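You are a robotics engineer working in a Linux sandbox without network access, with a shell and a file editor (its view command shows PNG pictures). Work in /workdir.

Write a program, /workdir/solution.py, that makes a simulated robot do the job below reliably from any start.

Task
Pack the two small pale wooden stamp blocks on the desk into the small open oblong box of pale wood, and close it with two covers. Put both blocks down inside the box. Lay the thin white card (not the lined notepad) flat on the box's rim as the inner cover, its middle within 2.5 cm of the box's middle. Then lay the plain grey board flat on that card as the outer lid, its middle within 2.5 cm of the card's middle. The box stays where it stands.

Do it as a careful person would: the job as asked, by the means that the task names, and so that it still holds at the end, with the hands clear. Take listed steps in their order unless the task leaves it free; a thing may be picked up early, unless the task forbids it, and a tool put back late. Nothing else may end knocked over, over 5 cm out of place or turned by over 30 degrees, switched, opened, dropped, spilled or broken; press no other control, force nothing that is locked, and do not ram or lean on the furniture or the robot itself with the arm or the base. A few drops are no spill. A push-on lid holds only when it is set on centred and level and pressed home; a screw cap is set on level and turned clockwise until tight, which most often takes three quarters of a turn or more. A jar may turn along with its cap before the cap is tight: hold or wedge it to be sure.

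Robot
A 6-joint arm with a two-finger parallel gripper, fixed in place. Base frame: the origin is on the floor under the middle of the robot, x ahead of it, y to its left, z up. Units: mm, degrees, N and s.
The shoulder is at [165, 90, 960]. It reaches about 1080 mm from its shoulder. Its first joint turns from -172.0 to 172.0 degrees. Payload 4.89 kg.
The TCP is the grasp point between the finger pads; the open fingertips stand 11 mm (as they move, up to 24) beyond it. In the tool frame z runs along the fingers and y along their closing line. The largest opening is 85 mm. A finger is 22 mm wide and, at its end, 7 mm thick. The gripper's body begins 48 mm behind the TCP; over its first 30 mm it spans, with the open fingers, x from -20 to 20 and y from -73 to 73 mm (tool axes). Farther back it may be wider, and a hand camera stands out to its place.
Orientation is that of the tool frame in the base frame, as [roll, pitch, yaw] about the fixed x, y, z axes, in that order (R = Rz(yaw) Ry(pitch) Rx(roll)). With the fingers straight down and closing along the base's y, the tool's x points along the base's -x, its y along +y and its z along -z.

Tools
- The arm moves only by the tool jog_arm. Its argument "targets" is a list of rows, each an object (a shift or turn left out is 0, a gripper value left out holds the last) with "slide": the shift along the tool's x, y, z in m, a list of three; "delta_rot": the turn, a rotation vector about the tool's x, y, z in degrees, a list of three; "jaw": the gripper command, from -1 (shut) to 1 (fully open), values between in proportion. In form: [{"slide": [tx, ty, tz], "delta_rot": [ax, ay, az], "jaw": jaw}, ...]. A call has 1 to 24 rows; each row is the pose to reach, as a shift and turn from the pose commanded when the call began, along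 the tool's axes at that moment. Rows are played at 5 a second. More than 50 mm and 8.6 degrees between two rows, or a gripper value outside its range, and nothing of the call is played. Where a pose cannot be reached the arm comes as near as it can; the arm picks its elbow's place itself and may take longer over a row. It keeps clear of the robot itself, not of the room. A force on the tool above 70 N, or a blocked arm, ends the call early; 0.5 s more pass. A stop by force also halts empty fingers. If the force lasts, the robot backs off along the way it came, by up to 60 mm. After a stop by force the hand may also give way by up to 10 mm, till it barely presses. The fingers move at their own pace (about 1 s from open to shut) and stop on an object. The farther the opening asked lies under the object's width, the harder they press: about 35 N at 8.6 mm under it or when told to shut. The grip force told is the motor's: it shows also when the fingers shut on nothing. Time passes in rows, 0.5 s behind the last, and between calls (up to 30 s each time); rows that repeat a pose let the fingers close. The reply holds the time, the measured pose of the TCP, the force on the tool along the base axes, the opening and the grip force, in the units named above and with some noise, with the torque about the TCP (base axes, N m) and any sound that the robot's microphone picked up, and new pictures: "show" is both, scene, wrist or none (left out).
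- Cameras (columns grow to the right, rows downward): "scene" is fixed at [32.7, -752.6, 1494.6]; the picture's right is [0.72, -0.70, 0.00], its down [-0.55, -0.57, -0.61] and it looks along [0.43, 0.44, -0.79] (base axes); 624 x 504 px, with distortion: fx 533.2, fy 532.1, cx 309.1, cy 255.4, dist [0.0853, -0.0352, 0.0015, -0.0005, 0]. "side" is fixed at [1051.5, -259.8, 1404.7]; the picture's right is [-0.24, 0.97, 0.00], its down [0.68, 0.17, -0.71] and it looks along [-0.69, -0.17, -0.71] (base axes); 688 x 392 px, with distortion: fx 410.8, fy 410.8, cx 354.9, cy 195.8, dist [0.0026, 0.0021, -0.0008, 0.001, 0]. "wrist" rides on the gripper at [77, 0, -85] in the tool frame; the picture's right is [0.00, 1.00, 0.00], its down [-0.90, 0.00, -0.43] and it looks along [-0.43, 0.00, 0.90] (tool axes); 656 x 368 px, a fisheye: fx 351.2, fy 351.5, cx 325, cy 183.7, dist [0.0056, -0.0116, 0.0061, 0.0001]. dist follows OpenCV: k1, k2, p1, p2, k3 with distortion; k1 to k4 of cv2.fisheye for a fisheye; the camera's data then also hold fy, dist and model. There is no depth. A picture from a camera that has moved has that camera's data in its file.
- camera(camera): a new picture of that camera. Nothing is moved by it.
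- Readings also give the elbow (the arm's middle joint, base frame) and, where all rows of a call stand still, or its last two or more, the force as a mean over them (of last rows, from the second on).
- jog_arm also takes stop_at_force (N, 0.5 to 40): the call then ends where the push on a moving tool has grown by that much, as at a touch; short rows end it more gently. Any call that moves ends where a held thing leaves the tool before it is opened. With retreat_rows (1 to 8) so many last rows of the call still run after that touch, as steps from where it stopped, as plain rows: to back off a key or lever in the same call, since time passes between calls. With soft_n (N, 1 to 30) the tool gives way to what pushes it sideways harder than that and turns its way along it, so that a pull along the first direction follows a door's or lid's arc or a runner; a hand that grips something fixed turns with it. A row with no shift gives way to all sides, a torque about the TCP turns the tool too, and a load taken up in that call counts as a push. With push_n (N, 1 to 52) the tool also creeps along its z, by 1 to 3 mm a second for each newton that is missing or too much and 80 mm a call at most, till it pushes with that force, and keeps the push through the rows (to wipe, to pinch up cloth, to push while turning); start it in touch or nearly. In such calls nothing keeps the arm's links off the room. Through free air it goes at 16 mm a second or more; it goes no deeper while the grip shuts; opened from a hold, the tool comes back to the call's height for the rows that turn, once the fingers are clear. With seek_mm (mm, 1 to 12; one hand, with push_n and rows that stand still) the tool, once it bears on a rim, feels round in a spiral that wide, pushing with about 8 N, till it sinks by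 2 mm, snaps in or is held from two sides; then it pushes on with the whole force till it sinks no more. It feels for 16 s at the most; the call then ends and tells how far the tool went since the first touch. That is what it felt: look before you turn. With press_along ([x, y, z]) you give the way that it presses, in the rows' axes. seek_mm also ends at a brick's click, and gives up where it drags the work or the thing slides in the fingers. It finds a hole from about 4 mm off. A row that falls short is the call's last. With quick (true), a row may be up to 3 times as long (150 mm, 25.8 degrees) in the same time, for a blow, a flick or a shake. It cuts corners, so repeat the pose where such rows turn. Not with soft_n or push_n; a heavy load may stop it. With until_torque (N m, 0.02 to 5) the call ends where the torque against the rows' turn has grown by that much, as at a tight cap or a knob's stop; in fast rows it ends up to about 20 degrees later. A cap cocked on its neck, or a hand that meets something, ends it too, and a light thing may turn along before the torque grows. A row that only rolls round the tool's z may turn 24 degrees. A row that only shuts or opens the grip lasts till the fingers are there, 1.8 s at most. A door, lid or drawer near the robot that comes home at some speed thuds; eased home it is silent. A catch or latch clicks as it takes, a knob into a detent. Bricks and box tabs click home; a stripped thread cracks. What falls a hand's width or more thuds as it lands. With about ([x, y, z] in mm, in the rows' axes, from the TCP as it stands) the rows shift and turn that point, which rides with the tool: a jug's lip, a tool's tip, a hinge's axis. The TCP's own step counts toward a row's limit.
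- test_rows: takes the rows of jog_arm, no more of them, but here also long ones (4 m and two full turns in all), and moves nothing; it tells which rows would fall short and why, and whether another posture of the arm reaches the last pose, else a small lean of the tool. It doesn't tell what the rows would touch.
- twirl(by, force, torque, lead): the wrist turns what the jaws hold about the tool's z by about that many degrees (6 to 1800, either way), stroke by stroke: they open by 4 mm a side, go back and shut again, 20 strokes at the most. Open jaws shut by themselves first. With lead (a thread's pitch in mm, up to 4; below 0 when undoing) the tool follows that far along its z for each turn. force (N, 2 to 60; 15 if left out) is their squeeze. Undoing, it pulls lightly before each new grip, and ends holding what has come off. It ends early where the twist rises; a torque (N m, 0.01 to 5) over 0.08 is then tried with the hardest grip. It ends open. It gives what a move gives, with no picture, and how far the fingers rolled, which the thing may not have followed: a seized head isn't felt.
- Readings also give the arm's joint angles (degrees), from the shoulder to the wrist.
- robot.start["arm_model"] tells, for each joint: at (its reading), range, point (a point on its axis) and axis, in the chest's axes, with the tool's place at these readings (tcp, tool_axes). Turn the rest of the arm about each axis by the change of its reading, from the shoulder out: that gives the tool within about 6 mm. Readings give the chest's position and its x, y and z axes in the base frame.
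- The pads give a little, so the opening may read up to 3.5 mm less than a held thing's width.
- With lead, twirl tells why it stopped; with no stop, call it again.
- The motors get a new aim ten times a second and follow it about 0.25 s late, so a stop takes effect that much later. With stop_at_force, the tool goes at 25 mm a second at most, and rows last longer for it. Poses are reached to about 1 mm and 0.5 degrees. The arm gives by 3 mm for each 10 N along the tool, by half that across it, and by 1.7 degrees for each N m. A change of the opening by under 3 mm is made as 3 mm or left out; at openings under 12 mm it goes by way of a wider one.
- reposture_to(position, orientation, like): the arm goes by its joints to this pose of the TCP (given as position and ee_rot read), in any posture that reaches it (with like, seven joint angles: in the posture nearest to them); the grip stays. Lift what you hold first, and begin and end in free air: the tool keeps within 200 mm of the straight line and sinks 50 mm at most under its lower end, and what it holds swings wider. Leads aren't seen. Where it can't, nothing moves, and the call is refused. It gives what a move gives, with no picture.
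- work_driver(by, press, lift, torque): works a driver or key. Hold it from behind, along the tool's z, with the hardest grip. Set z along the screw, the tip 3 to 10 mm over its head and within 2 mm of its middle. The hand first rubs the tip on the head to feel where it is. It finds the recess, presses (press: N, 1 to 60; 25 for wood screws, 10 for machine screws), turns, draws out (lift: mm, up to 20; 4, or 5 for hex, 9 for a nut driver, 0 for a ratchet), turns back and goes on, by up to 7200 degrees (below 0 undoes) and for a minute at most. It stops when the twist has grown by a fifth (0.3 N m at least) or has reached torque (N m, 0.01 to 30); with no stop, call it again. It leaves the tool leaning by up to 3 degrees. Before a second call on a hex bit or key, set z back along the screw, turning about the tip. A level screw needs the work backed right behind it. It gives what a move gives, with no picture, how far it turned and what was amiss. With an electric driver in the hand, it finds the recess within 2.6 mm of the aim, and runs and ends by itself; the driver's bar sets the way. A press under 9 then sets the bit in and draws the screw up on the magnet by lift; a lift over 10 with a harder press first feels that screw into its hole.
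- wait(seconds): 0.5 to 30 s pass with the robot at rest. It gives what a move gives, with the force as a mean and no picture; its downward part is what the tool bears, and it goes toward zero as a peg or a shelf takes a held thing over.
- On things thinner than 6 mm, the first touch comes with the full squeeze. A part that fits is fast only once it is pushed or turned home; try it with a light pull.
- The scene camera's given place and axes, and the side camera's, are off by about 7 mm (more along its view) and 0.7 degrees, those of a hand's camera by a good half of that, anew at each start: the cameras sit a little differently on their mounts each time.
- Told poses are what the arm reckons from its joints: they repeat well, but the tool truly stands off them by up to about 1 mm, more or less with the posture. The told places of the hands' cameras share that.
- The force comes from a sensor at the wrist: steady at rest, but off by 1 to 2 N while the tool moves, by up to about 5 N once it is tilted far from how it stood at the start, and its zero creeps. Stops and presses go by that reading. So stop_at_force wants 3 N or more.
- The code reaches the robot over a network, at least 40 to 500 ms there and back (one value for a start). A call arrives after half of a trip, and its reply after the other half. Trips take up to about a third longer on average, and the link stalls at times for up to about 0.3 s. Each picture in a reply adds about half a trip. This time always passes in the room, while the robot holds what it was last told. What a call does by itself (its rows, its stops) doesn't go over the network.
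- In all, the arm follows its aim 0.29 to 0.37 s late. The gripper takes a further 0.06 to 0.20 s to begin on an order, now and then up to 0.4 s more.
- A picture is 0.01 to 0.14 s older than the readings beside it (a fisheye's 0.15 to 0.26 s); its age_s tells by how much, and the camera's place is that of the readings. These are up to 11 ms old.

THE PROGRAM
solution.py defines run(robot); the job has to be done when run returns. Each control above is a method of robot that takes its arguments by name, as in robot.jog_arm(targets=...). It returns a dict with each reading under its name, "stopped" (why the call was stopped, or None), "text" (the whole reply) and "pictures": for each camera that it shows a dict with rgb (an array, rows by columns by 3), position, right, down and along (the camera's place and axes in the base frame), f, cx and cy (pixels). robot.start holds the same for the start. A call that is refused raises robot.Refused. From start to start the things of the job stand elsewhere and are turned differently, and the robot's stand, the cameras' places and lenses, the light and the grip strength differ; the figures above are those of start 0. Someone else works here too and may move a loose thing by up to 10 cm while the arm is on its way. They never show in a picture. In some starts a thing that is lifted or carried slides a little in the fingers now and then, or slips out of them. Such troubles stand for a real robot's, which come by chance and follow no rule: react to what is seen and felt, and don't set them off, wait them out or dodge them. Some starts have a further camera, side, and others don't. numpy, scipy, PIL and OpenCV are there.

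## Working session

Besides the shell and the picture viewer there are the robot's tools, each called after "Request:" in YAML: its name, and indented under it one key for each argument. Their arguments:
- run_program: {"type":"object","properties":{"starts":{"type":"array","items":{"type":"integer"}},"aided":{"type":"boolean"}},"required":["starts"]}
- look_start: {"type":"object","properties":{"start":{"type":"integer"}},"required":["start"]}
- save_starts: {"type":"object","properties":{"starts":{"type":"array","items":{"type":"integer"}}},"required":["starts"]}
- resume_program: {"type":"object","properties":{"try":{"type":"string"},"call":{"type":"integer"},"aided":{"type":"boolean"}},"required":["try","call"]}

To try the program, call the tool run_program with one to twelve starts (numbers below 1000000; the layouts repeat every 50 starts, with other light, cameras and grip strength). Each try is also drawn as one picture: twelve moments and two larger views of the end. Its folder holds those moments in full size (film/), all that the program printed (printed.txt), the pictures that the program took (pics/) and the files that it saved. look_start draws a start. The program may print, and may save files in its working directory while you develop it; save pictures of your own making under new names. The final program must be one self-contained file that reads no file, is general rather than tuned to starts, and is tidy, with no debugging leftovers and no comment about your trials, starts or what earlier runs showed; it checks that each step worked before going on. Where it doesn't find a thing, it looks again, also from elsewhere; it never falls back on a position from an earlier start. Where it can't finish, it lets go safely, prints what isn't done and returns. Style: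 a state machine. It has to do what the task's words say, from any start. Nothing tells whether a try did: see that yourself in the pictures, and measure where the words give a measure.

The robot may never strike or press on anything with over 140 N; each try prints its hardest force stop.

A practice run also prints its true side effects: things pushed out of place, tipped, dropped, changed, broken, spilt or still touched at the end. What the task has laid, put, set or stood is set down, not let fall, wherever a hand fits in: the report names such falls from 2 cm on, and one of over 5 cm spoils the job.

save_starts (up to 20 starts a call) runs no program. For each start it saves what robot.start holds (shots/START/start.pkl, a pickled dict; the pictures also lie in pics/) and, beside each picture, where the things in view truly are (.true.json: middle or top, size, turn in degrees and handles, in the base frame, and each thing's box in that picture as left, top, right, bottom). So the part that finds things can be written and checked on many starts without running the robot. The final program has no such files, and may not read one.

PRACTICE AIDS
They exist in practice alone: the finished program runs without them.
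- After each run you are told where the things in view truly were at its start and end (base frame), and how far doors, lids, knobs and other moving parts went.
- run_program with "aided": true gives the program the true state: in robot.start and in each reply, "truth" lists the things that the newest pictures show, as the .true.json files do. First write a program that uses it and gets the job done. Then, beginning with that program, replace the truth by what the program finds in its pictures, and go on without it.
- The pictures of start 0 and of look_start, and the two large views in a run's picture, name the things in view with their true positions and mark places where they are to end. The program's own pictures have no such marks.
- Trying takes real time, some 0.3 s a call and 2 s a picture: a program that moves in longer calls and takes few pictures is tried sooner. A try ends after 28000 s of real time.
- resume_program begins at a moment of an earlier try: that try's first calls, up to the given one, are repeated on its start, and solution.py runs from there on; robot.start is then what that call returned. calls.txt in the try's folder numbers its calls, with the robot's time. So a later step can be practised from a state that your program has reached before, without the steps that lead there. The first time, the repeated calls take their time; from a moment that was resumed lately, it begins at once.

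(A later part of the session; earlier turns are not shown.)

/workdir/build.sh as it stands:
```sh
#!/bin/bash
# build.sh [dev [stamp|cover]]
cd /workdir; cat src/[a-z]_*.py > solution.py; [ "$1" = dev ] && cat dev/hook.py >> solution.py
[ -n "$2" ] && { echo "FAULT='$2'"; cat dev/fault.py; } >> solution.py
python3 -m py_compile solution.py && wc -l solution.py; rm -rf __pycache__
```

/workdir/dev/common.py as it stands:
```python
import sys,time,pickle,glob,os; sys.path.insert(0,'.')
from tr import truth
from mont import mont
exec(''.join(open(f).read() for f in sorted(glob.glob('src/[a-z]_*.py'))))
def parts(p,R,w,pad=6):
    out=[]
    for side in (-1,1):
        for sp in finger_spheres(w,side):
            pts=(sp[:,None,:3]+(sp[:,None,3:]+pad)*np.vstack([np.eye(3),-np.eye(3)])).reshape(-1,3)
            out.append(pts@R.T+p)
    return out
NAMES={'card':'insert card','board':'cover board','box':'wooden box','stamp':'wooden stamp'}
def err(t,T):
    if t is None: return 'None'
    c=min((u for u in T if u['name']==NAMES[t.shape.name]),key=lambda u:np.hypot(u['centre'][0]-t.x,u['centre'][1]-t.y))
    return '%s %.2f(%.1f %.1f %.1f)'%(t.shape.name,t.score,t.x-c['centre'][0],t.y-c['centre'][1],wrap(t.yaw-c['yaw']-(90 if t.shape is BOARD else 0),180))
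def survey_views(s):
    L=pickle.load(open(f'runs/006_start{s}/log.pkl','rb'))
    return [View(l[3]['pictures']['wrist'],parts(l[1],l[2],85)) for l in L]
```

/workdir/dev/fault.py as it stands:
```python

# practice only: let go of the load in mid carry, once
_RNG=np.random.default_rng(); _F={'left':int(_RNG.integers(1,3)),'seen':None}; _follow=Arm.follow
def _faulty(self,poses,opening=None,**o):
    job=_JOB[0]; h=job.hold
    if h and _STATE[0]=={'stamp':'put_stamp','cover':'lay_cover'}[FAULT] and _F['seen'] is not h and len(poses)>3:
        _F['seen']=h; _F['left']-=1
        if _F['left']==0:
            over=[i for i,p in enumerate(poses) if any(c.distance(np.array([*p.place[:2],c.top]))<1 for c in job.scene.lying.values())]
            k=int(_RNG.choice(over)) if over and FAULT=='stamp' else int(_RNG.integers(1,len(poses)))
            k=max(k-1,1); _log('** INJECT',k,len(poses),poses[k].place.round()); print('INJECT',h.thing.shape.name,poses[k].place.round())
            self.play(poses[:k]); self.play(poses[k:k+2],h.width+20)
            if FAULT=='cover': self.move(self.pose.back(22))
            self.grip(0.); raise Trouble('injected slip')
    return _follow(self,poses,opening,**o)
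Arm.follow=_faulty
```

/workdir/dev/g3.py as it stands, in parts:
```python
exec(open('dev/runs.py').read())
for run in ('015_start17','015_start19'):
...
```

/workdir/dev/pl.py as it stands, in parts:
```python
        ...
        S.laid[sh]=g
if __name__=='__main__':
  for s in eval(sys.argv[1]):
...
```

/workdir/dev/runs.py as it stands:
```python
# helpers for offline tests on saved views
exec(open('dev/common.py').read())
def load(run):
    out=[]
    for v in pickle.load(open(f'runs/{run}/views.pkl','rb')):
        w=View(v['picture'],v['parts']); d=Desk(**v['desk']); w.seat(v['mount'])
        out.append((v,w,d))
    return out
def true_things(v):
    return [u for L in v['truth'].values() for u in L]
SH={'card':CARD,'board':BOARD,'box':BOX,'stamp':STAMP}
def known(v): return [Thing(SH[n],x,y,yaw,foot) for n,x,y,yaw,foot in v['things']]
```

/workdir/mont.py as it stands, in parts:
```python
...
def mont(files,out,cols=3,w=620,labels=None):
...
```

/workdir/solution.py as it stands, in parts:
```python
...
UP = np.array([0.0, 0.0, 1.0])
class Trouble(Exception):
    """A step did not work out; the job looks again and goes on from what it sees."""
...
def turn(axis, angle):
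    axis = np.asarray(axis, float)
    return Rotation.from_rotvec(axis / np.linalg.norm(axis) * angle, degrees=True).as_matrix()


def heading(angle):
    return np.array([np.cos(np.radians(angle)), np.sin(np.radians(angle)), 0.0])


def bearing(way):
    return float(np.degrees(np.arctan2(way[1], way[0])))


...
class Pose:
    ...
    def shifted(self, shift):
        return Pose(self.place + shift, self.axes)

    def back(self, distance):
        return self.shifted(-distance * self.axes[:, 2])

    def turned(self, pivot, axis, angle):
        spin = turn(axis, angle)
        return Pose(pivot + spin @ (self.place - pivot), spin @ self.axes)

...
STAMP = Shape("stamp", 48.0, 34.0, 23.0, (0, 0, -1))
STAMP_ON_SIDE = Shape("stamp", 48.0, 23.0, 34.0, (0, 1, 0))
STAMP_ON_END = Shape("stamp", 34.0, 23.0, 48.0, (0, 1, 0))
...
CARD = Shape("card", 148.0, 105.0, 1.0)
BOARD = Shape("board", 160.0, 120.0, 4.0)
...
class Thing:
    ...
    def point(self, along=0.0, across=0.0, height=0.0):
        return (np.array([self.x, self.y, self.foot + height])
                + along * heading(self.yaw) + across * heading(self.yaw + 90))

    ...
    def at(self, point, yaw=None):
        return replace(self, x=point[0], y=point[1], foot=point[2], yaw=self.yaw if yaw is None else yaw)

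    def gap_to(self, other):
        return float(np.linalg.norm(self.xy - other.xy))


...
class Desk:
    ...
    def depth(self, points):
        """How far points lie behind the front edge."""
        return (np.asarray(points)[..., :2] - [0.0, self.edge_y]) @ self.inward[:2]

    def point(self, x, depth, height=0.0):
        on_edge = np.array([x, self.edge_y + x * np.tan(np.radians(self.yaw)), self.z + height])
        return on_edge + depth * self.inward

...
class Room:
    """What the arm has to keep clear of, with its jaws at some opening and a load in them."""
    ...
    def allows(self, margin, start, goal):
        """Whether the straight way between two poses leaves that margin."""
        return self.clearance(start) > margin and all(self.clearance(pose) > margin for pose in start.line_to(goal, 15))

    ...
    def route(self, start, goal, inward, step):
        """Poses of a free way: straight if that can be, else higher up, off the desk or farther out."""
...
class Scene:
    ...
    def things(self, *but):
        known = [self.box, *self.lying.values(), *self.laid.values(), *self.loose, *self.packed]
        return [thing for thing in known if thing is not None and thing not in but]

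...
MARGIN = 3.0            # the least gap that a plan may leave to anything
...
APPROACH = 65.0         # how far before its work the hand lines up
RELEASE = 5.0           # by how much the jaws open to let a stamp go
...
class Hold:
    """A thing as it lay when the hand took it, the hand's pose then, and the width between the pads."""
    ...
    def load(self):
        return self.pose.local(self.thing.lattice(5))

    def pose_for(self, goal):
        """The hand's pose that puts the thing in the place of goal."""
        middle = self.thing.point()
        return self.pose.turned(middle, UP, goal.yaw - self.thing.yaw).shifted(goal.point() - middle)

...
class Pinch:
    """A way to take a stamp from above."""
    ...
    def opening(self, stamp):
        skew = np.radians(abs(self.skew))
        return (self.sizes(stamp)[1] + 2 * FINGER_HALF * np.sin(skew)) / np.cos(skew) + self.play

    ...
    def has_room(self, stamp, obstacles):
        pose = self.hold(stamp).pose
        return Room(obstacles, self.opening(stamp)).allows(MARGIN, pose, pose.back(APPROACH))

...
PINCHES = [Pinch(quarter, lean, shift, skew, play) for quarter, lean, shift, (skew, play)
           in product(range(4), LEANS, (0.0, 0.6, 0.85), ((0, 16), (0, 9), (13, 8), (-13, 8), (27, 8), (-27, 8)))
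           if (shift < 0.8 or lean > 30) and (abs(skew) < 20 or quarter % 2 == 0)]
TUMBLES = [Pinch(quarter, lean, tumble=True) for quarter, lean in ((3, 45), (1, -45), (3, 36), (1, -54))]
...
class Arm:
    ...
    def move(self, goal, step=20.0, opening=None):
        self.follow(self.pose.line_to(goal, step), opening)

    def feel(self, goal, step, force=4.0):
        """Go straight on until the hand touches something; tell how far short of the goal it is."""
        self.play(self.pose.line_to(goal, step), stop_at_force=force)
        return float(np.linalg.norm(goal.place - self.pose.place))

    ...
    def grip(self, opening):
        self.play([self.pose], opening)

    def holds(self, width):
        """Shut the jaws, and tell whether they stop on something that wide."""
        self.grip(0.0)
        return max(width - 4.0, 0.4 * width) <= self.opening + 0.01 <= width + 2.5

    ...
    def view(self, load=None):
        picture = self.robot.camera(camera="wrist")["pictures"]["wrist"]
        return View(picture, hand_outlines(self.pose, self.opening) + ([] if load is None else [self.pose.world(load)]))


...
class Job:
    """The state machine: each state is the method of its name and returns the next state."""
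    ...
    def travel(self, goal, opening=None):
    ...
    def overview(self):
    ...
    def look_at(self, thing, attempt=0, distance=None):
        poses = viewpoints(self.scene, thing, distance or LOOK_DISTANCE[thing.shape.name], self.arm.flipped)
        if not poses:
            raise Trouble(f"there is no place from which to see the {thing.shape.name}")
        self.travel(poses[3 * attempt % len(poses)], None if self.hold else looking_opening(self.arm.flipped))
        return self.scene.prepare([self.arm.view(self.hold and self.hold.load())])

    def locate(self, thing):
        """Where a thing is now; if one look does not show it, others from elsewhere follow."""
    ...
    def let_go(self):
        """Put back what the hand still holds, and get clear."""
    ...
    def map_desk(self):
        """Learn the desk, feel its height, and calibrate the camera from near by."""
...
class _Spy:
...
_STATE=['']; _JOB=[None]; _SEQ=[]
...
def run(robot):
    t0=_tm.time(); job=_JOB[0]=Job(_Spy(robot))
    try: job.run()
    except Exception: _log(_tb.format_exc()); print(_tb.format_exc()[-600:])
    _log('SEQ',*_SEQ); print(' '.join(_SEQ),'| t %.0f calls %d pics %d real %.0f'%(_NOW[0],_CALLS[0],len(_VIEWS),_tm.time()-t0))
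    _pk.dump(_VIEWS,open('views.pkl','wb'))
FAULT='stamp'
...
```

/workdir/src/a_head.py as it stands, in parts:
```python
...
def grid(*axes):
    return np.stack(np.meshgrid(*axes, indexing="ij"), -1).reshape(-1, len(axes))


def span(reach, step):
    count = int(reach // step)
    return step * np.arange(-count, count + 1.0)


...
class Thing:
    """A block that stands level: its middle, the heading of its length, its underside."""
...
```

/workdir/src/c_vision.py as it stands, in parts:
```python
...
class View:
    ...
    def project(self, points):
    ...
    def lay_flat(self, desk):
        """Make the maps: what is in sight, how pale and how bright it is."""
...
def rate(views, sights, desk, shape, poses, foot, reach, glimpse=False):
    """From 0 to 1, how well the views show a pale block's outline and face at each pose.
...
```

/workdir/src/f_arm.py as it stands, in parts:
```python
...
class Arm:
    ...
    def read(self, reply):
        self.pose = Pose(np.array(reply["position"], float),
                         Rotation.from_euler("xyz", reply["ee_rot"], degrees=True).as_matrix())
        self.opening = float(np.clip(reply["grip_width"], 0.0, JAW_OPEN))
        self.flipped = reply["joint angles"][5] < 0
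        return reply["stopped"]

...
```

```bash
cd /workdir && cat > dev/collect.py <<'E'

# practice only: set the stamps on the covers in some attitude and take pictures
def run(robot):
    rng=np.random.default_rng(); job=_JOB[0]=Job(_Spy(robot)); arm,scene=job.arm,job.scene; cases=[]
    try:
        job.map_desk()
        covers=[scene.lying[CARD],scene.lying[BOARD]]
        if rng.random()<0.4: covers[1]=covers[0]
        for stamp,cover in zip(list(scene.loose),covers):
            try:
                stamp=job.locate(stamp); kind=rng.choice(['up','side','end'],p=[.4,.45,.15]); plan=None
                for k in range(400):
                    if k==250: kind='up'
                    q=int(rng.choice({'up':[0,2],'side':[1,3],'end':[0,2]}[kind])); lean=0 if kind=='up' else int(rng.choice([45,-45]))
                    if kind=='up': lean=int(rng.choice([0,14,25,35]))
                    pinch=Pinch(q,lean,tumble=kind!='up')
                    if not pinch.has_room(stamp,[scene.desk,*scene.things(stamp)]): continue
                    hold=pinch.hold(stamp); new=hold
                    if kind!='up':
                        sh={'side':STAMP_ON_SIDE,'end':STAMP_ON_END}[kind]; ax=np.cross(UP,heading(stamp.yaw+90*q))
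                        pose=hold.pose.turned(stamp.point(height=11.5),ax,-2*lean).shifted((sh.height-23)/2*UP)
                        rub=turn(ax,-2*lean)@-UP
                        new=Hold(replace(stamp,shape=sh,yaw=bearing(rub)-90),pose,hold.width)
                    r=np.array([cover.shape.length,cover.shape.width])/2-(30 if cover.shape is BOARD else rng.choice([30,5]))
                    goal=new.thing.at(cover.point(*rng.uniform(-r,r),cover.shape.height),rng.uniform(0,360))
                    if cover.shape is CARD and scene.desk.depth(goal.point())<35: continue
                    p=new.pose_for(goal); others=[t for t in scene.things(stamp) if t is not cover]
                    if any(t.gap_to(goal)<70 for t in others if t.shape.name=='stamp'): continue
                    room=Room([scene.desk,*others],hold.width+RELEASE,new.load())
                    if Room([scene.desk,*others],hold.width+RELEASE).allows(MARGIN,p,p.shifted(APPROACH*UP)) and room.route(hold.pose.back(APPROACH),p.shifted(APPROACH*UP),scene.desk.inward,25) and Room([scene.desk,*scene.things()],pinch.opening(stamp)).route(arm.pose,hold.pose.back(APPROACH),scene.desk.inward,40):
                        plan=1; break
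                if not plan: continue
                job.travel(hold.pose.back(APPROACH),pinch.opening(stamp)); arm.move(hold.pose.back(APPROACH-15)); arm.feel(hold.pose,4.0)
                if not arm.holds(hold.width): arm.grip(70.); raise Trouble('no grip')
                job.hold=replace(hold,pose=arm.pose); scene.loose.remove(stamp); arm.move(hold.pose.back(APPROACH),10.)
                job.travel(p.shifted(APPROACH*UP)); arm.feel(p.shifted(-2*UP),2.5,3.0); arm.grip(hold.width+RELEASE); job.hold=None
                scene.loose.append(goal); arm.move(p.shifted(APPROACH*UP),7.); cases.append((goal.shape.height,goal.x,goal.y,goal.yaw,goal.foot,cover.shape.name)); print(kind,cover.shape.name)
            except job.setbacks as e: print(e); job.let_go()
        _STATE[0]='OV'; job.overview(); job.look_at(scene.box,1,330.)
        for n,c in enumerate(cases):
            t=min(scene.loose,key=lambda s:np.hypot(s.x-c[1],s.y-c[2]))
            for a in range(2): _STATE[0]='close%d'%n; job.look_at(t,a)
            for pinch in (PINCHES if t.shape is STAMP else TUMBLES):
                if pinch.has_room(t,[scene.desk,*scene.things(t)]):
                    _STATE[0]='confirm%d'%n; job.travel(pinch.hold(t).pose.back(APPROACH),pinch.opening(t)); arm.view(); break
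        for c in scene.lying.values(): _STATE[0]='cover'; job.look_at(c)
    except Exception: print(_tb.format_exc()[-400:])
    _pk.dump(_VIEWS,open('views.pkl','wb')); _pk.dump(cases,open('cases.pkl','wb'))
E
./build.sh dev && cat dev/collect.py >> solution.py && python3 -m py_compile solution.py
```

```text
1779 solution.py
```

Request:
run_program:
  starts: [28,29,30,31,32,33,34,35,69]
  aided: true

```text
start 28: the program ran to its end; ended at 182 s after 65 calls; force stops 0; side effects: none; picture: runs/016_start28/film.png
truly, at the start (base frame, mm): wooden stamp middle [330.0, -660.0, 746.0], turned 60.0 degrees; wooden box middle [738.0, -553.0, 760.0], turned 5.0 degrees; wooden stamp middle [308.0, -551.0, 746.0], turned -76.0 degrees; insert card middle [562.0, -561.0, 735.0], turned 0.0 degrees; cane desk top top [100.0, -795.0, 735.0], turned 0.0 degrees; cover board middle [142.0, -618.0, 737.0], turned 0.0 degrees; sliding window middle [612.0, 435.0, 1179.0], slid to 0.0 (shut 0.0, open 500.0)
truly, at the end (base frame, mm): wooden stamp middle [554.0, -519.0, 747.0], turned 22.0 degrees; wooden box middle [738.0, -553.0, 760.0], turned 5.0 degrees; wooden stamp middle [271.0, -587.0, 746.0], turned -82.0 degrees; insert card middle [562.0, -561.0, 735.0], turned 0.0 degrees; cane desk top top [100.0, -795.0, 735.0], turned 0.0 degrees; cover board middle [142.0, -618.0, 737.0], turned 0.0 degrees; desk lamp shade middle [686.0, -694.0, 923.0], turned to -0.0 degrees (shut 0.0, open 50.0); desk lamp button middle [736.0, -711.0, 767.0], slid to -0.0 (shut 0.0, open 2.0); desk lamp middle [765.0, -720.0, 885.0], turned -108.0 degrees; notepad middle [715.0, -895.0, 739.0], turned 0.0 degrees
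truly, parts that move: sliding window slides from 0 (shut) to 500 (open) mm: 0 at the start, 0 to 0 on the way, 0 at the end; desk lamp shade turns from 0 (shut) to 50 (open) degrees: -0 at the start, -0 to -0 on the way, -0 at the end; desk lamp button slides from 0 (shut) to 2 (open) mm: -0 at the start, -0 to -0 on the way, -0 at the end; keyboard delete key slides from 0 (shut) to 2 (open) mm: -0 at the start, -0 to -0 on the way, -0 at the end; keyboard zero key slides from 0 (shut) to 2 (open) mm: -0 at the start, -0 to -0 on the way, -0 at the end; keyboard dash key slides from 0 (shut) to 2 (open) mm: -0 at the start, -0 to -0 on the way, -0 at the end; keyboard nine key slides from 0 (shut) to 2 (open) mm: -0 at the start, -0 to -0 on the way, -0 at the end; keyboard p key slides from 0 (shut) to 2 (open) mm: -0 at the start, -0 to -0 on the way, -0 at the end
no grip
up card

start 29: the program ran to its end; ended at 137 s after 58 calls; force stops 0; side effects: stamp block tipped; picture: runs/016_start29/film.png
truly, at the start (base frame, mm): wooden stamp middle [331.0, -663.0, 746.0], turned 100.0 degrees; wooden box middle [788.0, -557.0, 760.0], turned 5.0 degrees; wooden stamp middle [595.0, -665.0, 746.0], turned 101.0 degrees; insert card middle [294.0, -502.0, 735.0], turned 0.0 degrees; cane desk top top [100.0, -795.0, 735.0], turned 0.0 degrees; cover board middle [147.0, -662.0, 737.0], turned 0.0 degrees; file folder middle [-32.0, -644.0, 987.0], turned -3.0 degrees; file folder middle [-48.0, -649.0, 984.0], turned -3.0 degrees
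truly, at the end (base frame, mm): wooden stamp middle [285.0, -535.0, 760.0], turned -125.0 degrees; wooden box middle [788.0, -557.0, 760.0], turned 5.0 degrees; wooden stamp middle [595.0, -665.0, 746.0], turned 101.0 degrees; insert card middle [294.0, -502.0, 735.0], turned 0.0 degrees; cane desk top top [100.0, -795.0, 735.0], turned 0.0 degrees; cover board middle [147.0, -662.0, 737.0], turned 0.0 degrees; file folder middle [-32.0, -644.0, 987.0], turned -3.0 degrees; file folder middle [-48.0, -649.0, 984.0], turned -3.0 degrees; spiral notebook middle [-64.0, -653.0, 977.0], turned -3.0 degrees; sketchbook middle [-80.0, -659.0, 962.0], turned -3.0 degrees; journal middle [-96.0, -659.0, 962.0], turned -3.0 degrees; desk lamp shade middle [686.0, -694.0, 923.0], turned to -0.0 degrees (shut 0.0, open 50.0); planner middle [-122.0, -657.0, 959.0], turned -3.0 degrees
truly, parts that move: desk lamp shade turns from 0 (shut) to 50 (open) degrees: -0 at the start, -0 to -0 on the way, -0 at the end; desk lamp button slides from 0 (shut) to 2 (open) mm: -0 at the start, -0 to -0 on the way, -0 at the end; keyboard delete key slides from 0 (shut) to 2 (open) mm: -0 at the start, -0 to -0 on the way, -0 at the end; keyboard dash key slides from 0 (shut) to 2 (open) mm: -0 at the start, -0 to -0 on the way, -0 at the end; keyboard zero key slides from 0 (shut) to 2 (open) mm: -0 at the start, -0 to -0 on the way, -0 at the end; keyboard nine key slides from 0 (shut) to 2 (open) mm: -0 at the start, -0 to -0 on the way, -0 at the end; keyboard p key slides from 0 (shut) to 2 (open) mm: -0 at the start, -0 to -0 on the way, -0 at the end; keyboard enter key slides from 0 (shut) to 2 (open) mm: -0 at the start, -0 to -0 on the way, -0 at the end
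end card

start 30: the program ran to its end; ended at 200 s after 78 calls; force stops 0; side effects: stamp block tipped; stamp block tipped; picture: runs/016_start30/film.png
truly, at the start (base frame, mm): wooden stamp middle [354.0, -487.0, 746.0], turned 167.0 degrees; wooden box middle [755.0, -451.0, 760.0], turned 5.0 degrees; wooden stamp middle [606.0, -469.0, 746.0], turned -18.0 degrees; insert card middle [434.0, -584.0, 735.0], turned 0.0 degrees; cane desk top top [100.0, -695.0, 735.0], turned 0.0 degrees; cover board middle [164.0, -513.0, 737.0], turned 0.0 degrees
truly, at the end (base frame, mm): wooden stamp middle [501.0, -542.0, 753.0], turned -31.0 degrees; wooden box middle [755.0, -451.0, 760.0], turned 5.0 degrees; wooden stamp middle [152.0, -536.0, 756.0], turned 58.0 degrees; insert card middle [434.0, -584.0, 735.0], turned 0.0 degrees; cane desk top top [100.0, -695.0, 735.0], turned 0.0 degrees; cover board middle [164.0, -513.0, 737.0], turned 0.0 degrees; file folder middle [-32.0, -544.0, 987.0], turned -3.0 degrees; file folder middle [-48.0, -549.0, 984.0], turned -3.0 degrees; spiral notebook middle [-64.0, -553.0, 977.0], turned -3.0 degrees; sketchbook middle [-80.0, -559.0, 962.0], turned -3.0 degrees; journal middle [-96.0, -559.0, 962.0], turned -3.0 degrees; planner middle [-122.0, -557.0, 959.0], turned -3.0 degrees; acrylic file sorter middle [-165.0, -535.0, 862.0], turned -3.0 degrees; small box middle [-111.0, -616.0, 758.0], turned -2.0 degrees; file folder middle [-195.0, -538.0, 987.0], turned -3.0 degrees; pen box middle [-88.0, -728.0, 835.0], turned -52.0 degrees
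truly, parts that move: desk lamp shade turns from 0 (shut) to 50 (open) degrees: -0 at the start, -0 to -0 on the way, -0 at the end; desk lamp button slides from 0 (shut) to 2 (open) mm: -0 at the start, -0 to -0 on the way, -0 at the end; keyboard delete key slides from 0 (shut) to 2 (open) mm: -0 at the start, -0 to -0 on the way, -0 at the end; keyboard zero key slides from 0 (shut) to 2 (open) mm: -0 at the start, -0 to -0 on the way, -0 at the end; keyboard dash key slides from 0 (shut) to 2 (open) mm: -0 at the start, -0 to -0 on the way, -0 at the end; keyboard nine key slides from 0 (shut) to 2 (open) mm: -0 at the start, -0 to -0 on the way, -0 at the end; keyboard p key slides from 0 (shut) to 2 (open) mm: -0 at the start, -0 to -0 on the way, -0 at the end; keyboard enter key slides from 0 (shut) to 2 (open) mm: -0 at the start, -0 to -0 on the way, -0 at the end
side card
side board

start 31: the program ran to its end; ended at 160 s after 60 calls; force stops 0; side effects: stamp block tipped; picture: runs/016_start31/film.png
truly, at the start (base frame, mm): wooden stamp middle [621.0, -582.0, 746.0], turned 146.0 degrees; wooden box middle [741.0, -460.0, 760.0], turned 5.0 degrees; wooden stamp middle [313.0, -591.0, 746.0], turned 11.0 degrees; insert card middle [492.0, -501.0, 735.0], turned 0.0 degrees; cane desk top top [100.0, -695.0, 735.0], turned 0.0 degrees; cover board middle [160.0, -517.0, 737.0], turned 0.0 degrees
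truly, at the end (base frame, mm): wooden stamp middle [621.0, -582.0, 746.0], turned 146.0 degrees; wooden box middle [741.0, -460.0, 760.0], turned 5.0 degrees; wooden stamp middle [438.0, -467.0, 753.0], turned -72.0 degrees; insert card middle [492.0, -501.0, 735.0], turned 0.0 degrees; cane desk top top [100.0, -695.0, 735.0], turned 0.0 degrees; cover board middle [160.0, -517.0, 737.0], turned 0.0 degrees; desk lamp shade middle [686.0, -594.0, 923.0], turned to -0.0 degrees (shut 0.0, open 50.0); desk lamp button middle [736.0, -611.0, 767.0], slid to -0.0 (shut 0.0, open 2.0); desk lamp middle [765.0, -620.0, 885.0], turned -108.0 degrees; notepad middle [715.0, -795.0, 739.0], turned 0.0 degrees
truly, parts that move: desk lamp shade turns from 0 (shut) to 50 (open) degrees: -0 at the start, -0 to -0 on the way, -0 at the end; keyboard delete key slides from 0 (shut) to 2 (open) mm: -0 at the start, -0 to -0 on the way, -0 at the end; keyboard zero key slides from 0 (shut) to 2 (open) mm: -0 at the start, -0 to -0 on the way, -0 at the end; keyboard dash key slides from 0 (shut) to 2 (open) mm: -0 at the start, -0 to -0 on the way, -0 at the end; keyboard nine key slides from 0 (shut) to 2 (open) mm: -0 at the start, -0 to -0 on the way, -0 at the end; keyboard p key slides from 0 (shut) to 2 (open) mm: -0 at the start, -0 to -0 on the way, -0 at the end; keyboard enter key slides from 0 (shut) to 2 (open) mm: -0 at the start, -0 to -0 on the way, -0 at the end; keyboard eight key slides from 0 (shut) to 2 (open) mm: -0 at the start, -0 to -0 on the way, -0 at the end
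side card

start 32: the program ran to its end; ended at 220 s after 79 calls; force stops 0; side effects: stamp block tipped; stamp block tipped; picture: runs/016_start32/film.png
truly, at the start (base frame, mm): wooden stamp middle [561.0, -630.0, 746.0], turned 167.0 degrees; wooden box middle [754.0, -509.0, 760.0], turned 5.0 degrees; wooden stamp middle [423.0, -586.0, 746.0], turned -176.0 degrees; insert card middle [583.0, -534.0, 735.0], turned 0.0 degrees; cane desk top top [100.0, -745.0, 735.0], turned 0.0 degrees; cover board middle [136.0, -584.0, 737.0], turned 0.0 degrees; file folder middle [-32.0, -594.0, 987.0], turned -3.0 degrees; file folder middle [-48.0, -599.0, 984.0], turned -3.0 degrees; spiral notebook middle [-64.0, -603.0, 977.0], turned -3.0 degrees; sketchbook middle [-80.0, -609.0, 962.0], turned -3.0 degrees; journal middle [-96.0, -609.0, 962.0], turned -3.0 degrees; planner middle [-122.0, -607.0, 959.0], turned -3.0 degrees; file folder middle [-195.0, -588.0, 987.0], turned -3.0 degrees; book middle [-170.0, -620.0, 944.0], turned -3.0 degrees; padded envelope middle [-210.0, -588.0, 984.0], turned -3.0 degrees; spiral notebook middle [-225.0, -587.0, 973.0], turned -3.0 degrees
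truly, at the end (base frame, mm): wooden stamp middle [156.0, -611.0, 756.0], turned -158.0 degrees; wooden box middle [754.0, -509.0, 760.0], turned 5.0 degrees; wooden stamp middle [550.0, -513.0, 753.0], turned 76.0 degrees; insert card middle [583.0, -534.0, 735.0], turned 0.0 degrees; cane desk top top [100.0, -745.0, 735.0], turned 0.0 degrees; cover board middle [136.0, -584.0, 737.0], turned 0.0 degrees; desk lamp shade middle [686.0, -644.0, 923.0], turned to -0.0 degrees (shut 0.0, open 50.0); desk lamp button middle [736.0, -661.0, 767.0], slid to -0.0 (shut 0.0, open 2.0); desk lamp middle [765.0, -670.0, 885.0], turned -108.0 degrees; notepad middle [715.0, -845.0, 739.0], turned 0.0 degrees
truly, parts that move: desk lamp shade turns from 0 (shut) to 50 (open) degrees: -0 at the start, -0 to -0 on the way, -0 at the end; desk lamp button slides from 0 (shut) to 2 (open) mm: -0 at the start, -0 to -0 on the way, -0 at the end; keyboard delete key slides from 0 (shut) to 2 (open) mm: -0 at the start, -0 to -0 on the way, -0 at the end; keyboard dash key slides from 0 (shut) to 2 (open) mm: -0 at the start, -0 to -0 on the way, -0 at the end; keyboard zero key slides from 0 (shut) to 2 (open) mm: -0 at the start, -0 to -0 on the way, -0 at the end; keyboard enter key slides from 0 (shut) to 2 (open) mm: -0 at the start, -0 to -0 on the way, -0 at the end; keyboard p key slides from 0 (shut) to 2 (open) mm: -0 at the start, -0 to -0 on the way, -0 at the end; keyboard nine key slides from 0 (shut) to 2 (open) mm: -0 at the start, -0 to -0 on the way, -0 at the end
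side card
side board

start 33: the program ran to its end; ended at 227 s after 80 calls; force stops 0; side effects: stamp block tipped; stamp block tipped; picture: runs/016_start33/film.png
truly, at the start (base frame, mm): wooden stamp middle [533.0, -445.0, 746.0], turned 60.0 degrees; wooden box middle [696.0, -507.0, 760.0], turned 5.0 degrees; wooden stamp middle [367.0, -467.0, 746.0], turned 131.0 degrees; insert card middle [516.0, -530.0, 735.0], turned 0.0 degrees; cane desk top top [150.0, -745.0, 735.0], turned 0.0 degrees; cover board middle [277.0, -490.0, 737.0], turned 0.0 degrees; file folder middle [18.0, -594.0, 987.0], turned -3.0 degrees; file folder middle [2.0, -599.0, 984.0], turned -3.0 degrees; spiral notebook middle [-14.0, -603.0, 977.0], turned -3.0 degrees; sketchbook middle [-30.0, -609.0, 962.0], turned -3.0 degrees; journal middle [-46.0, -609.0, 962.0], turned -3.0 degrees; planner middle [-72.0, -607.0, 959.0], turned -3.0 degrees; acrylic file sorter middle [-115.0, -585.0, 862.0], turned -3.0 degrees; book middle [-96.0, -621.0, 942.0], turned -3.0 degrees; book middle [-120.0, -620.0, 944.0], turned -3.0 degrees; file folder middle [-145.0, -588.0, 987.0], turned -3.0 degrees
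truly, at the end (base frame, mm): wooden stamp middle [586.0, -520.0, 753.0], turned -65.0 degrees; wooden box middle [696.0, -507.0, 760.0], turned 5.0 degrees; wooden stamp middle [514.0, -538.0, 753.0], turned 119.0 degrees; insert card middle [516.0, -530.0, 735.0], turned 0.0 degrees; cane desk top top [150.0, -745.0, 735.0], turned 0.0 degrees; cover board middle [277.0, -490.0, 737.0], turned 0.0 degrees; file folder middle [18.0, -594.0, 987.0], turned -3.0 degrees; file folder middle [2.0, -599.0, 984.0], turned -3.0 degrees; spiral notebook middle [-14.0, -603.0, 977.0], turned -3.0 degrees; journal middle [-46.0, -609.0, 962.0], turned -3.0 degrees; planner middle [-72.0, -607.0, 959.0], turned -3.0 degrees; book middle [-96.0, -621.0, 942.0], turned -3.0 degrees; acrylic file sorter middle [-115.0, -585.0, 862.0], turned -3.0 degrees; book middle [-120.0, -620.0, 944.0], turned -3.0 degrees; small box middle [-61.0, -666.0, 758.0], turned -2.0 degrees; file folder middle [-145.0, -588.0, 987.0], turned -3.0 degrees
truly, parts that move: desk lamp shade turns from 0 (shut) to 50 (open) degrees: -0 at the start, -0 to -0 on the way, -0 at the end; keyboard delete key slides from 0 (shut) to 2 (open) mm: -0 at the start, -0 to -0 on the way, -0 at the end; keyboard dash key slides from 0 (shut) to 2 (open) mm: -0 at the start, -0 to -0 on the way, -0 at the end; keyboard zero key slides from 0 (shut) to 2 (open) mm: -0 at the start, -0 to -0 on the way, -0 at the end; keyboard nine key slides from 0 (shut) to 2 (open) mm: -0 at the start, -0 to -0 on the way, -0 at the end; keyboard p key slides from 0 (shut) to 2 (open) mm: -0 at the start, -0 to -0 on the way, -0 at the end; keyboard enter key slides from 0 (shut) to 2 (open) mm: -0 at the start, -0 to -0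 on the way, -0 at the end; keyboard eight key slides from 0 (shut) to 2 (open) mm: -0 at the start, -0 to -0 on the way, -0 at the end
side card
side card

start 34: the program ran to its end; ended at 161 s after 65 calls; force stops 0; side effects: none; picture: runs/016_start34/film.png
truly, at the start (base frame, mm): wooden stamp middle [492.0, -537.0, 746.0], turned -83.0 degrees; wooden box middle [841.0, -452.0, 760.0], turned 5.0 degrees; wooden stamp middle [319.0, -578.0, 746.0], turned 156.0 degrees; insert card middle [632.0, -502.0, 735.0], turned 0.0 degrees; cane desk top top [150.0, -695.0, 735.0], turned 0.0 degrees; cover board middle [165.0, -500.0, 737.0], turned 0.0 degrees
truly, at the end (base frame, mm): wooden stamp middle [449.0, -497.0, 746.0], turned -80.0 degrees; wooden box middle [841.0, -452.0, 760.0], turned 5.0 degrees; wooden stamp middle [576.0, -474.0, 747.0], turned -105.0 degrees; insert card middle [632.0, -502.0, 735.0], turned 0.0 degrees; cane desk top top [150.0, -695.0, 735.0], turned 0.0 degrees; cover board middle [165.0, -500.0, 737.0], turned 0.0 degrees; desk lamp shade middle [736.0, -594.0, 923.0], turned to -0.0 degrees (shut 0.0, open 50.0); desk lamp button middle [786.0, -611.0, 767.0], slid to -0.0 (shut 0.0, open 2.0); desk lamp middle [815.0, -620.0, 885.0], turned -108.0 degrees; notepad middle [765.0, -795.0, 739.0], turned 0.0 degrees
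truly, parts that move: desk lamp shade turns from 0 (shut) to 50 (open) degrees: -0 at the start, -0 to -0 on the way, -0 at the end; desk lamp button slides from 0 (shut) to 2 (open) mm: -0 at the start, -0 to -0 on the way, -0 at the end; keyboard delete key slides from 0 (shut) to 2 (open) mm: -0 at the start, -0 to -0 on the way, -0 at the end; keyboard zero key slides from 0 (shut) to 2 (open) mm: -0 at the start, -0 to -0 on the way, -0 at the end; keyboard dash key slides from 0 (shut) to 2 (open) mm: -0 at the start, -0 to -0 on the way, -0 at the end; keyboard nine key slides from 0 (shut) to 2 (open) mm: -0 at the start, -0 to -0 on the way, -0 at the end; keyboard p key slides from 0 (shut) to 2 (open) mm: -0 at the start, -0 to -0 on the way, -0 at the end; keyboard enter key slides from 0 (shut) to 2 (open) mm: -0 at the start, -0 to -0 on the way, -0 at the end
up card
no grip

start 35: the program ran to its end; ended at 226 s after 82 calls; force stops 0; side effects: none; picture: runs/016_start35/film.png
truly, at the start (base frame, mm): wooden stamp middle [342.0, -620.0, 746.0], turned -86.0 degrees; wooden box middle [646.0, -495.0, 760.0], turned 5.0 degrees; wooden stamp middle [257.0, -588.0, 746.0], turned -135.0 degrees; insert card middle [390.0, -480.0, 735.0], turned 0.0 degrees; cane desk top top [100.0, -745.0, 735.0], turned 0.0 degrees; cover board middle [147.0, -576.0, 737.0], turned 0.0 degrees; file folder middle [-32.0, -594.0, 987.0], turned -3.0 degrees; file folder middle [-48.0, -599.0, 984.0], turned -3.0 degrees; spiral notebook middle [-64.0, -603.0, 977.0], turned -3.0 degrees; sketchbook middle [-80.0, -609.0, 962.0], turned -3.0 degrees; journal middle [-96.0, -609.0, 962.0], turned -3.0 degrees; planner middle [-122.0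, -607.0, 959.0], turned -3.0 degrees; book middle [-146.0, -621.0, 942.0], turned -3.0 degrees; book middle [-170.0, -620.0, 944.0], turned -3.0 degrees; file folder middle [-195.0, -588.0, 987.0], turned -3.0 degrees; padded envelope middle [-210.0, -588.0, 984.0], turned -3.0 degrees
truly, at the end (base frame, mm): wooden stamp middle [141.0, -574.0, 750.0], turned 119.0 degrees; wooden box middle [646.0, -495.0, 760.0], turned 5.0 degrees; wooden stamp middle [413.0, -454.0, 747.0], turned 94.0 degrees; insert card middle [390.0, -480.0, 735.0], turned 0.0 degrees; cane desk top top [100.0, -745.0, 735.0], turned 0.0 degrees; cover board middle [147.0, -576.0, 737.0], turned 0.0 degrees; desk lamp shade middle [686.0, -644.0, 923.0], turned to -0.0 degrees (shut 0.0, open 50.0); desk lamp button middle [736.0, -661.0, 767.0], slid to -0.0 (shut 0.0, open 2.0); file folder middle [-32.0, -594.0, 987.0], turned -3.0 degrees; desk lamp middle [765.0, -670.0, 885.0], turned -108.0 degrees
truly, parts that move: desk lamp shade turns from 0 (shut) to 50 (open) degrees: -0 at the start, -0 to -0 on the way, -0 at the end; desk lamp button slides from 0 (shut) to 2 (open) mm: -0 at the start, -0 to -0 on the way, -0 at the end; keyboard delete key slides from 0 (shut) to 2 (open) mm: -0 at the start, -0 to -0 on the way, -0 at the end; keyboard dash key slides from 0 (shut) to 2 (open) mm: -0 at the start, -0 to -0 on the way, -0 at the end; keyboard zero key slides from 0 (shut) to 2 (open) mm: -0 at the start, -0 to -0 on the way, -0 at the end; keyboard enter key slides from 0 (shut) to 2 (open) mm: -0 at the start, -0 to -0 on the way, -0 at the end; keyboard p key slides from 0 (shut) to 2 (open) mm: -0 at the start, -0 to -0 on the way, -0 at the end; keyboard nine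 key slides from 0 (shut) to 2 (open) mm: -0 at the start, -0 to -0 on the way, -0 at the end
up card
up board

start 69: the program ran to its end; ended at 208 s after 78 calls; force stops 0; side effects: stamp block tipped; picture: runs/016_start69/film.png
truly, at the start (base frame, mm): wooden stamp middle [597.0, -481.0, 746.0], turned 89.0 degrees; wooden box middle [751.0, -466.0, 760.0], turned 5.0 degrees; wooden stamp middle [270.0, -606.0, 746.0], turned 98.0 degrees; insert card middle [463.0, -445.0, 735.0], turned 0.0 degrees; cane desk top top [100.0, -695.0, 735.0], turned 0.0 degrees; cover board middle [251.0, -443.0, 737.0], turned 0.0 degrees; desk lamp shade middle [686.0, -594.0, 923.0], turned to -0.0 degrees (shut 0.0, open 50.0)
truly, at the end (base frame, mm): wooden stamp middle [279.0, -421.0, 750.0], turned 95.0 degrees; wooden box middle [751.0, -466.0, 760.0], turned 5.0 degrees; wooden stamp middle [470.0, -432.0, 753.0], turned -83.0 degrees; insert card middle [463.0, -445.0, 735.0], turned 0.0 degrees; cane desk top top [100.0, -695.0, 735.0], turned 0.0 degrees; cover board middle [251.0, -443.0, 737.0], turned 0.0 degrees; desk lamp shade middle [686.0, -594.0, 923.0], turned to -0.0 degrees (shut 0.0, open 50.0); desk lamp button middle [736.0, -611.0, 767.0], slid to -0.0 (shut 0.0, open 2.0); desk lamp middle [765.0, -620.0, 885.0], turned -108.0 degrees
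truly, parts that move: desk lamp shade turns from 0 (shut) to 50 (open) degrees: -0 at the start, -0 to -0 on the way, -0 at the end; desk lamp button slides from 0 (shut) to 2 (open) mm: -0 at the start, -0 to -0 on the way, -0 at the end; keyboard delete key slides from 0 (shut) to 2 (open) mm: -0 at the start, -0 to -0 on the way, -0 at the end; keyboard dash key slides from 0 (shut) to 2 (open) mm: -0 at the start, -0 to -0 on the way, -0 at the end; keyboard zero key slides from 0 (shut) to 2 (open) mm: -0 at the start, -0 to -0 on the way, -0 at the end; keyboard enter key slides from 0 (shut) to 2 (open) mm: -0 at the start, -0 to -0 on the way, -0 at the end; keyboard p key slides from 0 (shut) to 2 (open) mm: -0 at the start, -0 to -0 on the way, -0 at the end; keyboard nine key slides from 0 (shut) to 2 (open) mm: -0 at the start, -0 to -0 on the way, -0 at the end
side card
up board
```

```bash
cd /workdir && cat > dev/g4.py <<'E'
exec(open('dev/runs.py').read())
SHP={23:STAMP,34:STAMP_ON_SIDE,48:STAMP_ON_END}
def cases(run):
    V=load(run); C=pickle.load(open(f'runs/{run}/cases.pkl','rb')); out=[]
    T=[u for v,_,_ in V if v['state'] not in('','map_desk') for u in v['truth']['wooden stamp']]
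    for h,x,y,yaw,foot,name in C:
        u=min(T[::-1],key=lambda u:np.hypot(u['centre'][0]-x,u['centre'][1]-y))
        out.append((Thing(SHP[h],u['centre'][0],u['centre'][1],yaw,foot),name))
    return [t for t in V if t[0]['state'] not in ('','map_desk')],out
RUNS=[os.path.basename(d) for d in sorted(glob.glob('runs/016_*'))]
if __name__=='__main__':
    crops=[];lab=[]
    for run in RUNS:
        V,C=cases(run)
        for n,(t,name) in enumerate(C):
            ov=[x for x in V if x[0]['state']=='OV']; sel=[ov[1],ov[2],ov[3]]+[x for x in V if x[0]['state'] in('close%d'%n,'confirm%d'%n)]
            sel=(sel+sel[-1:]*6)[:6]
            for v,w,d in sel:
                w.lay_flat(d); poses=[t.x,t.y,t.yaw]+grid(span(4,1),span(4,1),span(4,2))
                sc=rate([w],[w.seen],d,t.shape,poses,t.foot,3.0).max()
                p=np.clip(w.project(t.point(height=15)[None])[0].astype(int),0,[655,367]); r=int(max(25,min(110,351*55/np.linalg.norm(w.place-t.point()))))
                im=np.pad(np.asarray(v['picture']['rgb']),((200,200),(200,200),(0,0)))[p[1]+200-r:p[1]+200+r,p[0]+200-r:p[0]+200+r,::-1]
                crops.append(np.ascontiguousarray(im)); lab.append('%s %.2f'%(run[-2:],sc))
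    mont(crops,'v/a.png',12,110,lab)
E
python3 dev/g4.py
```

```text
(no output)
```

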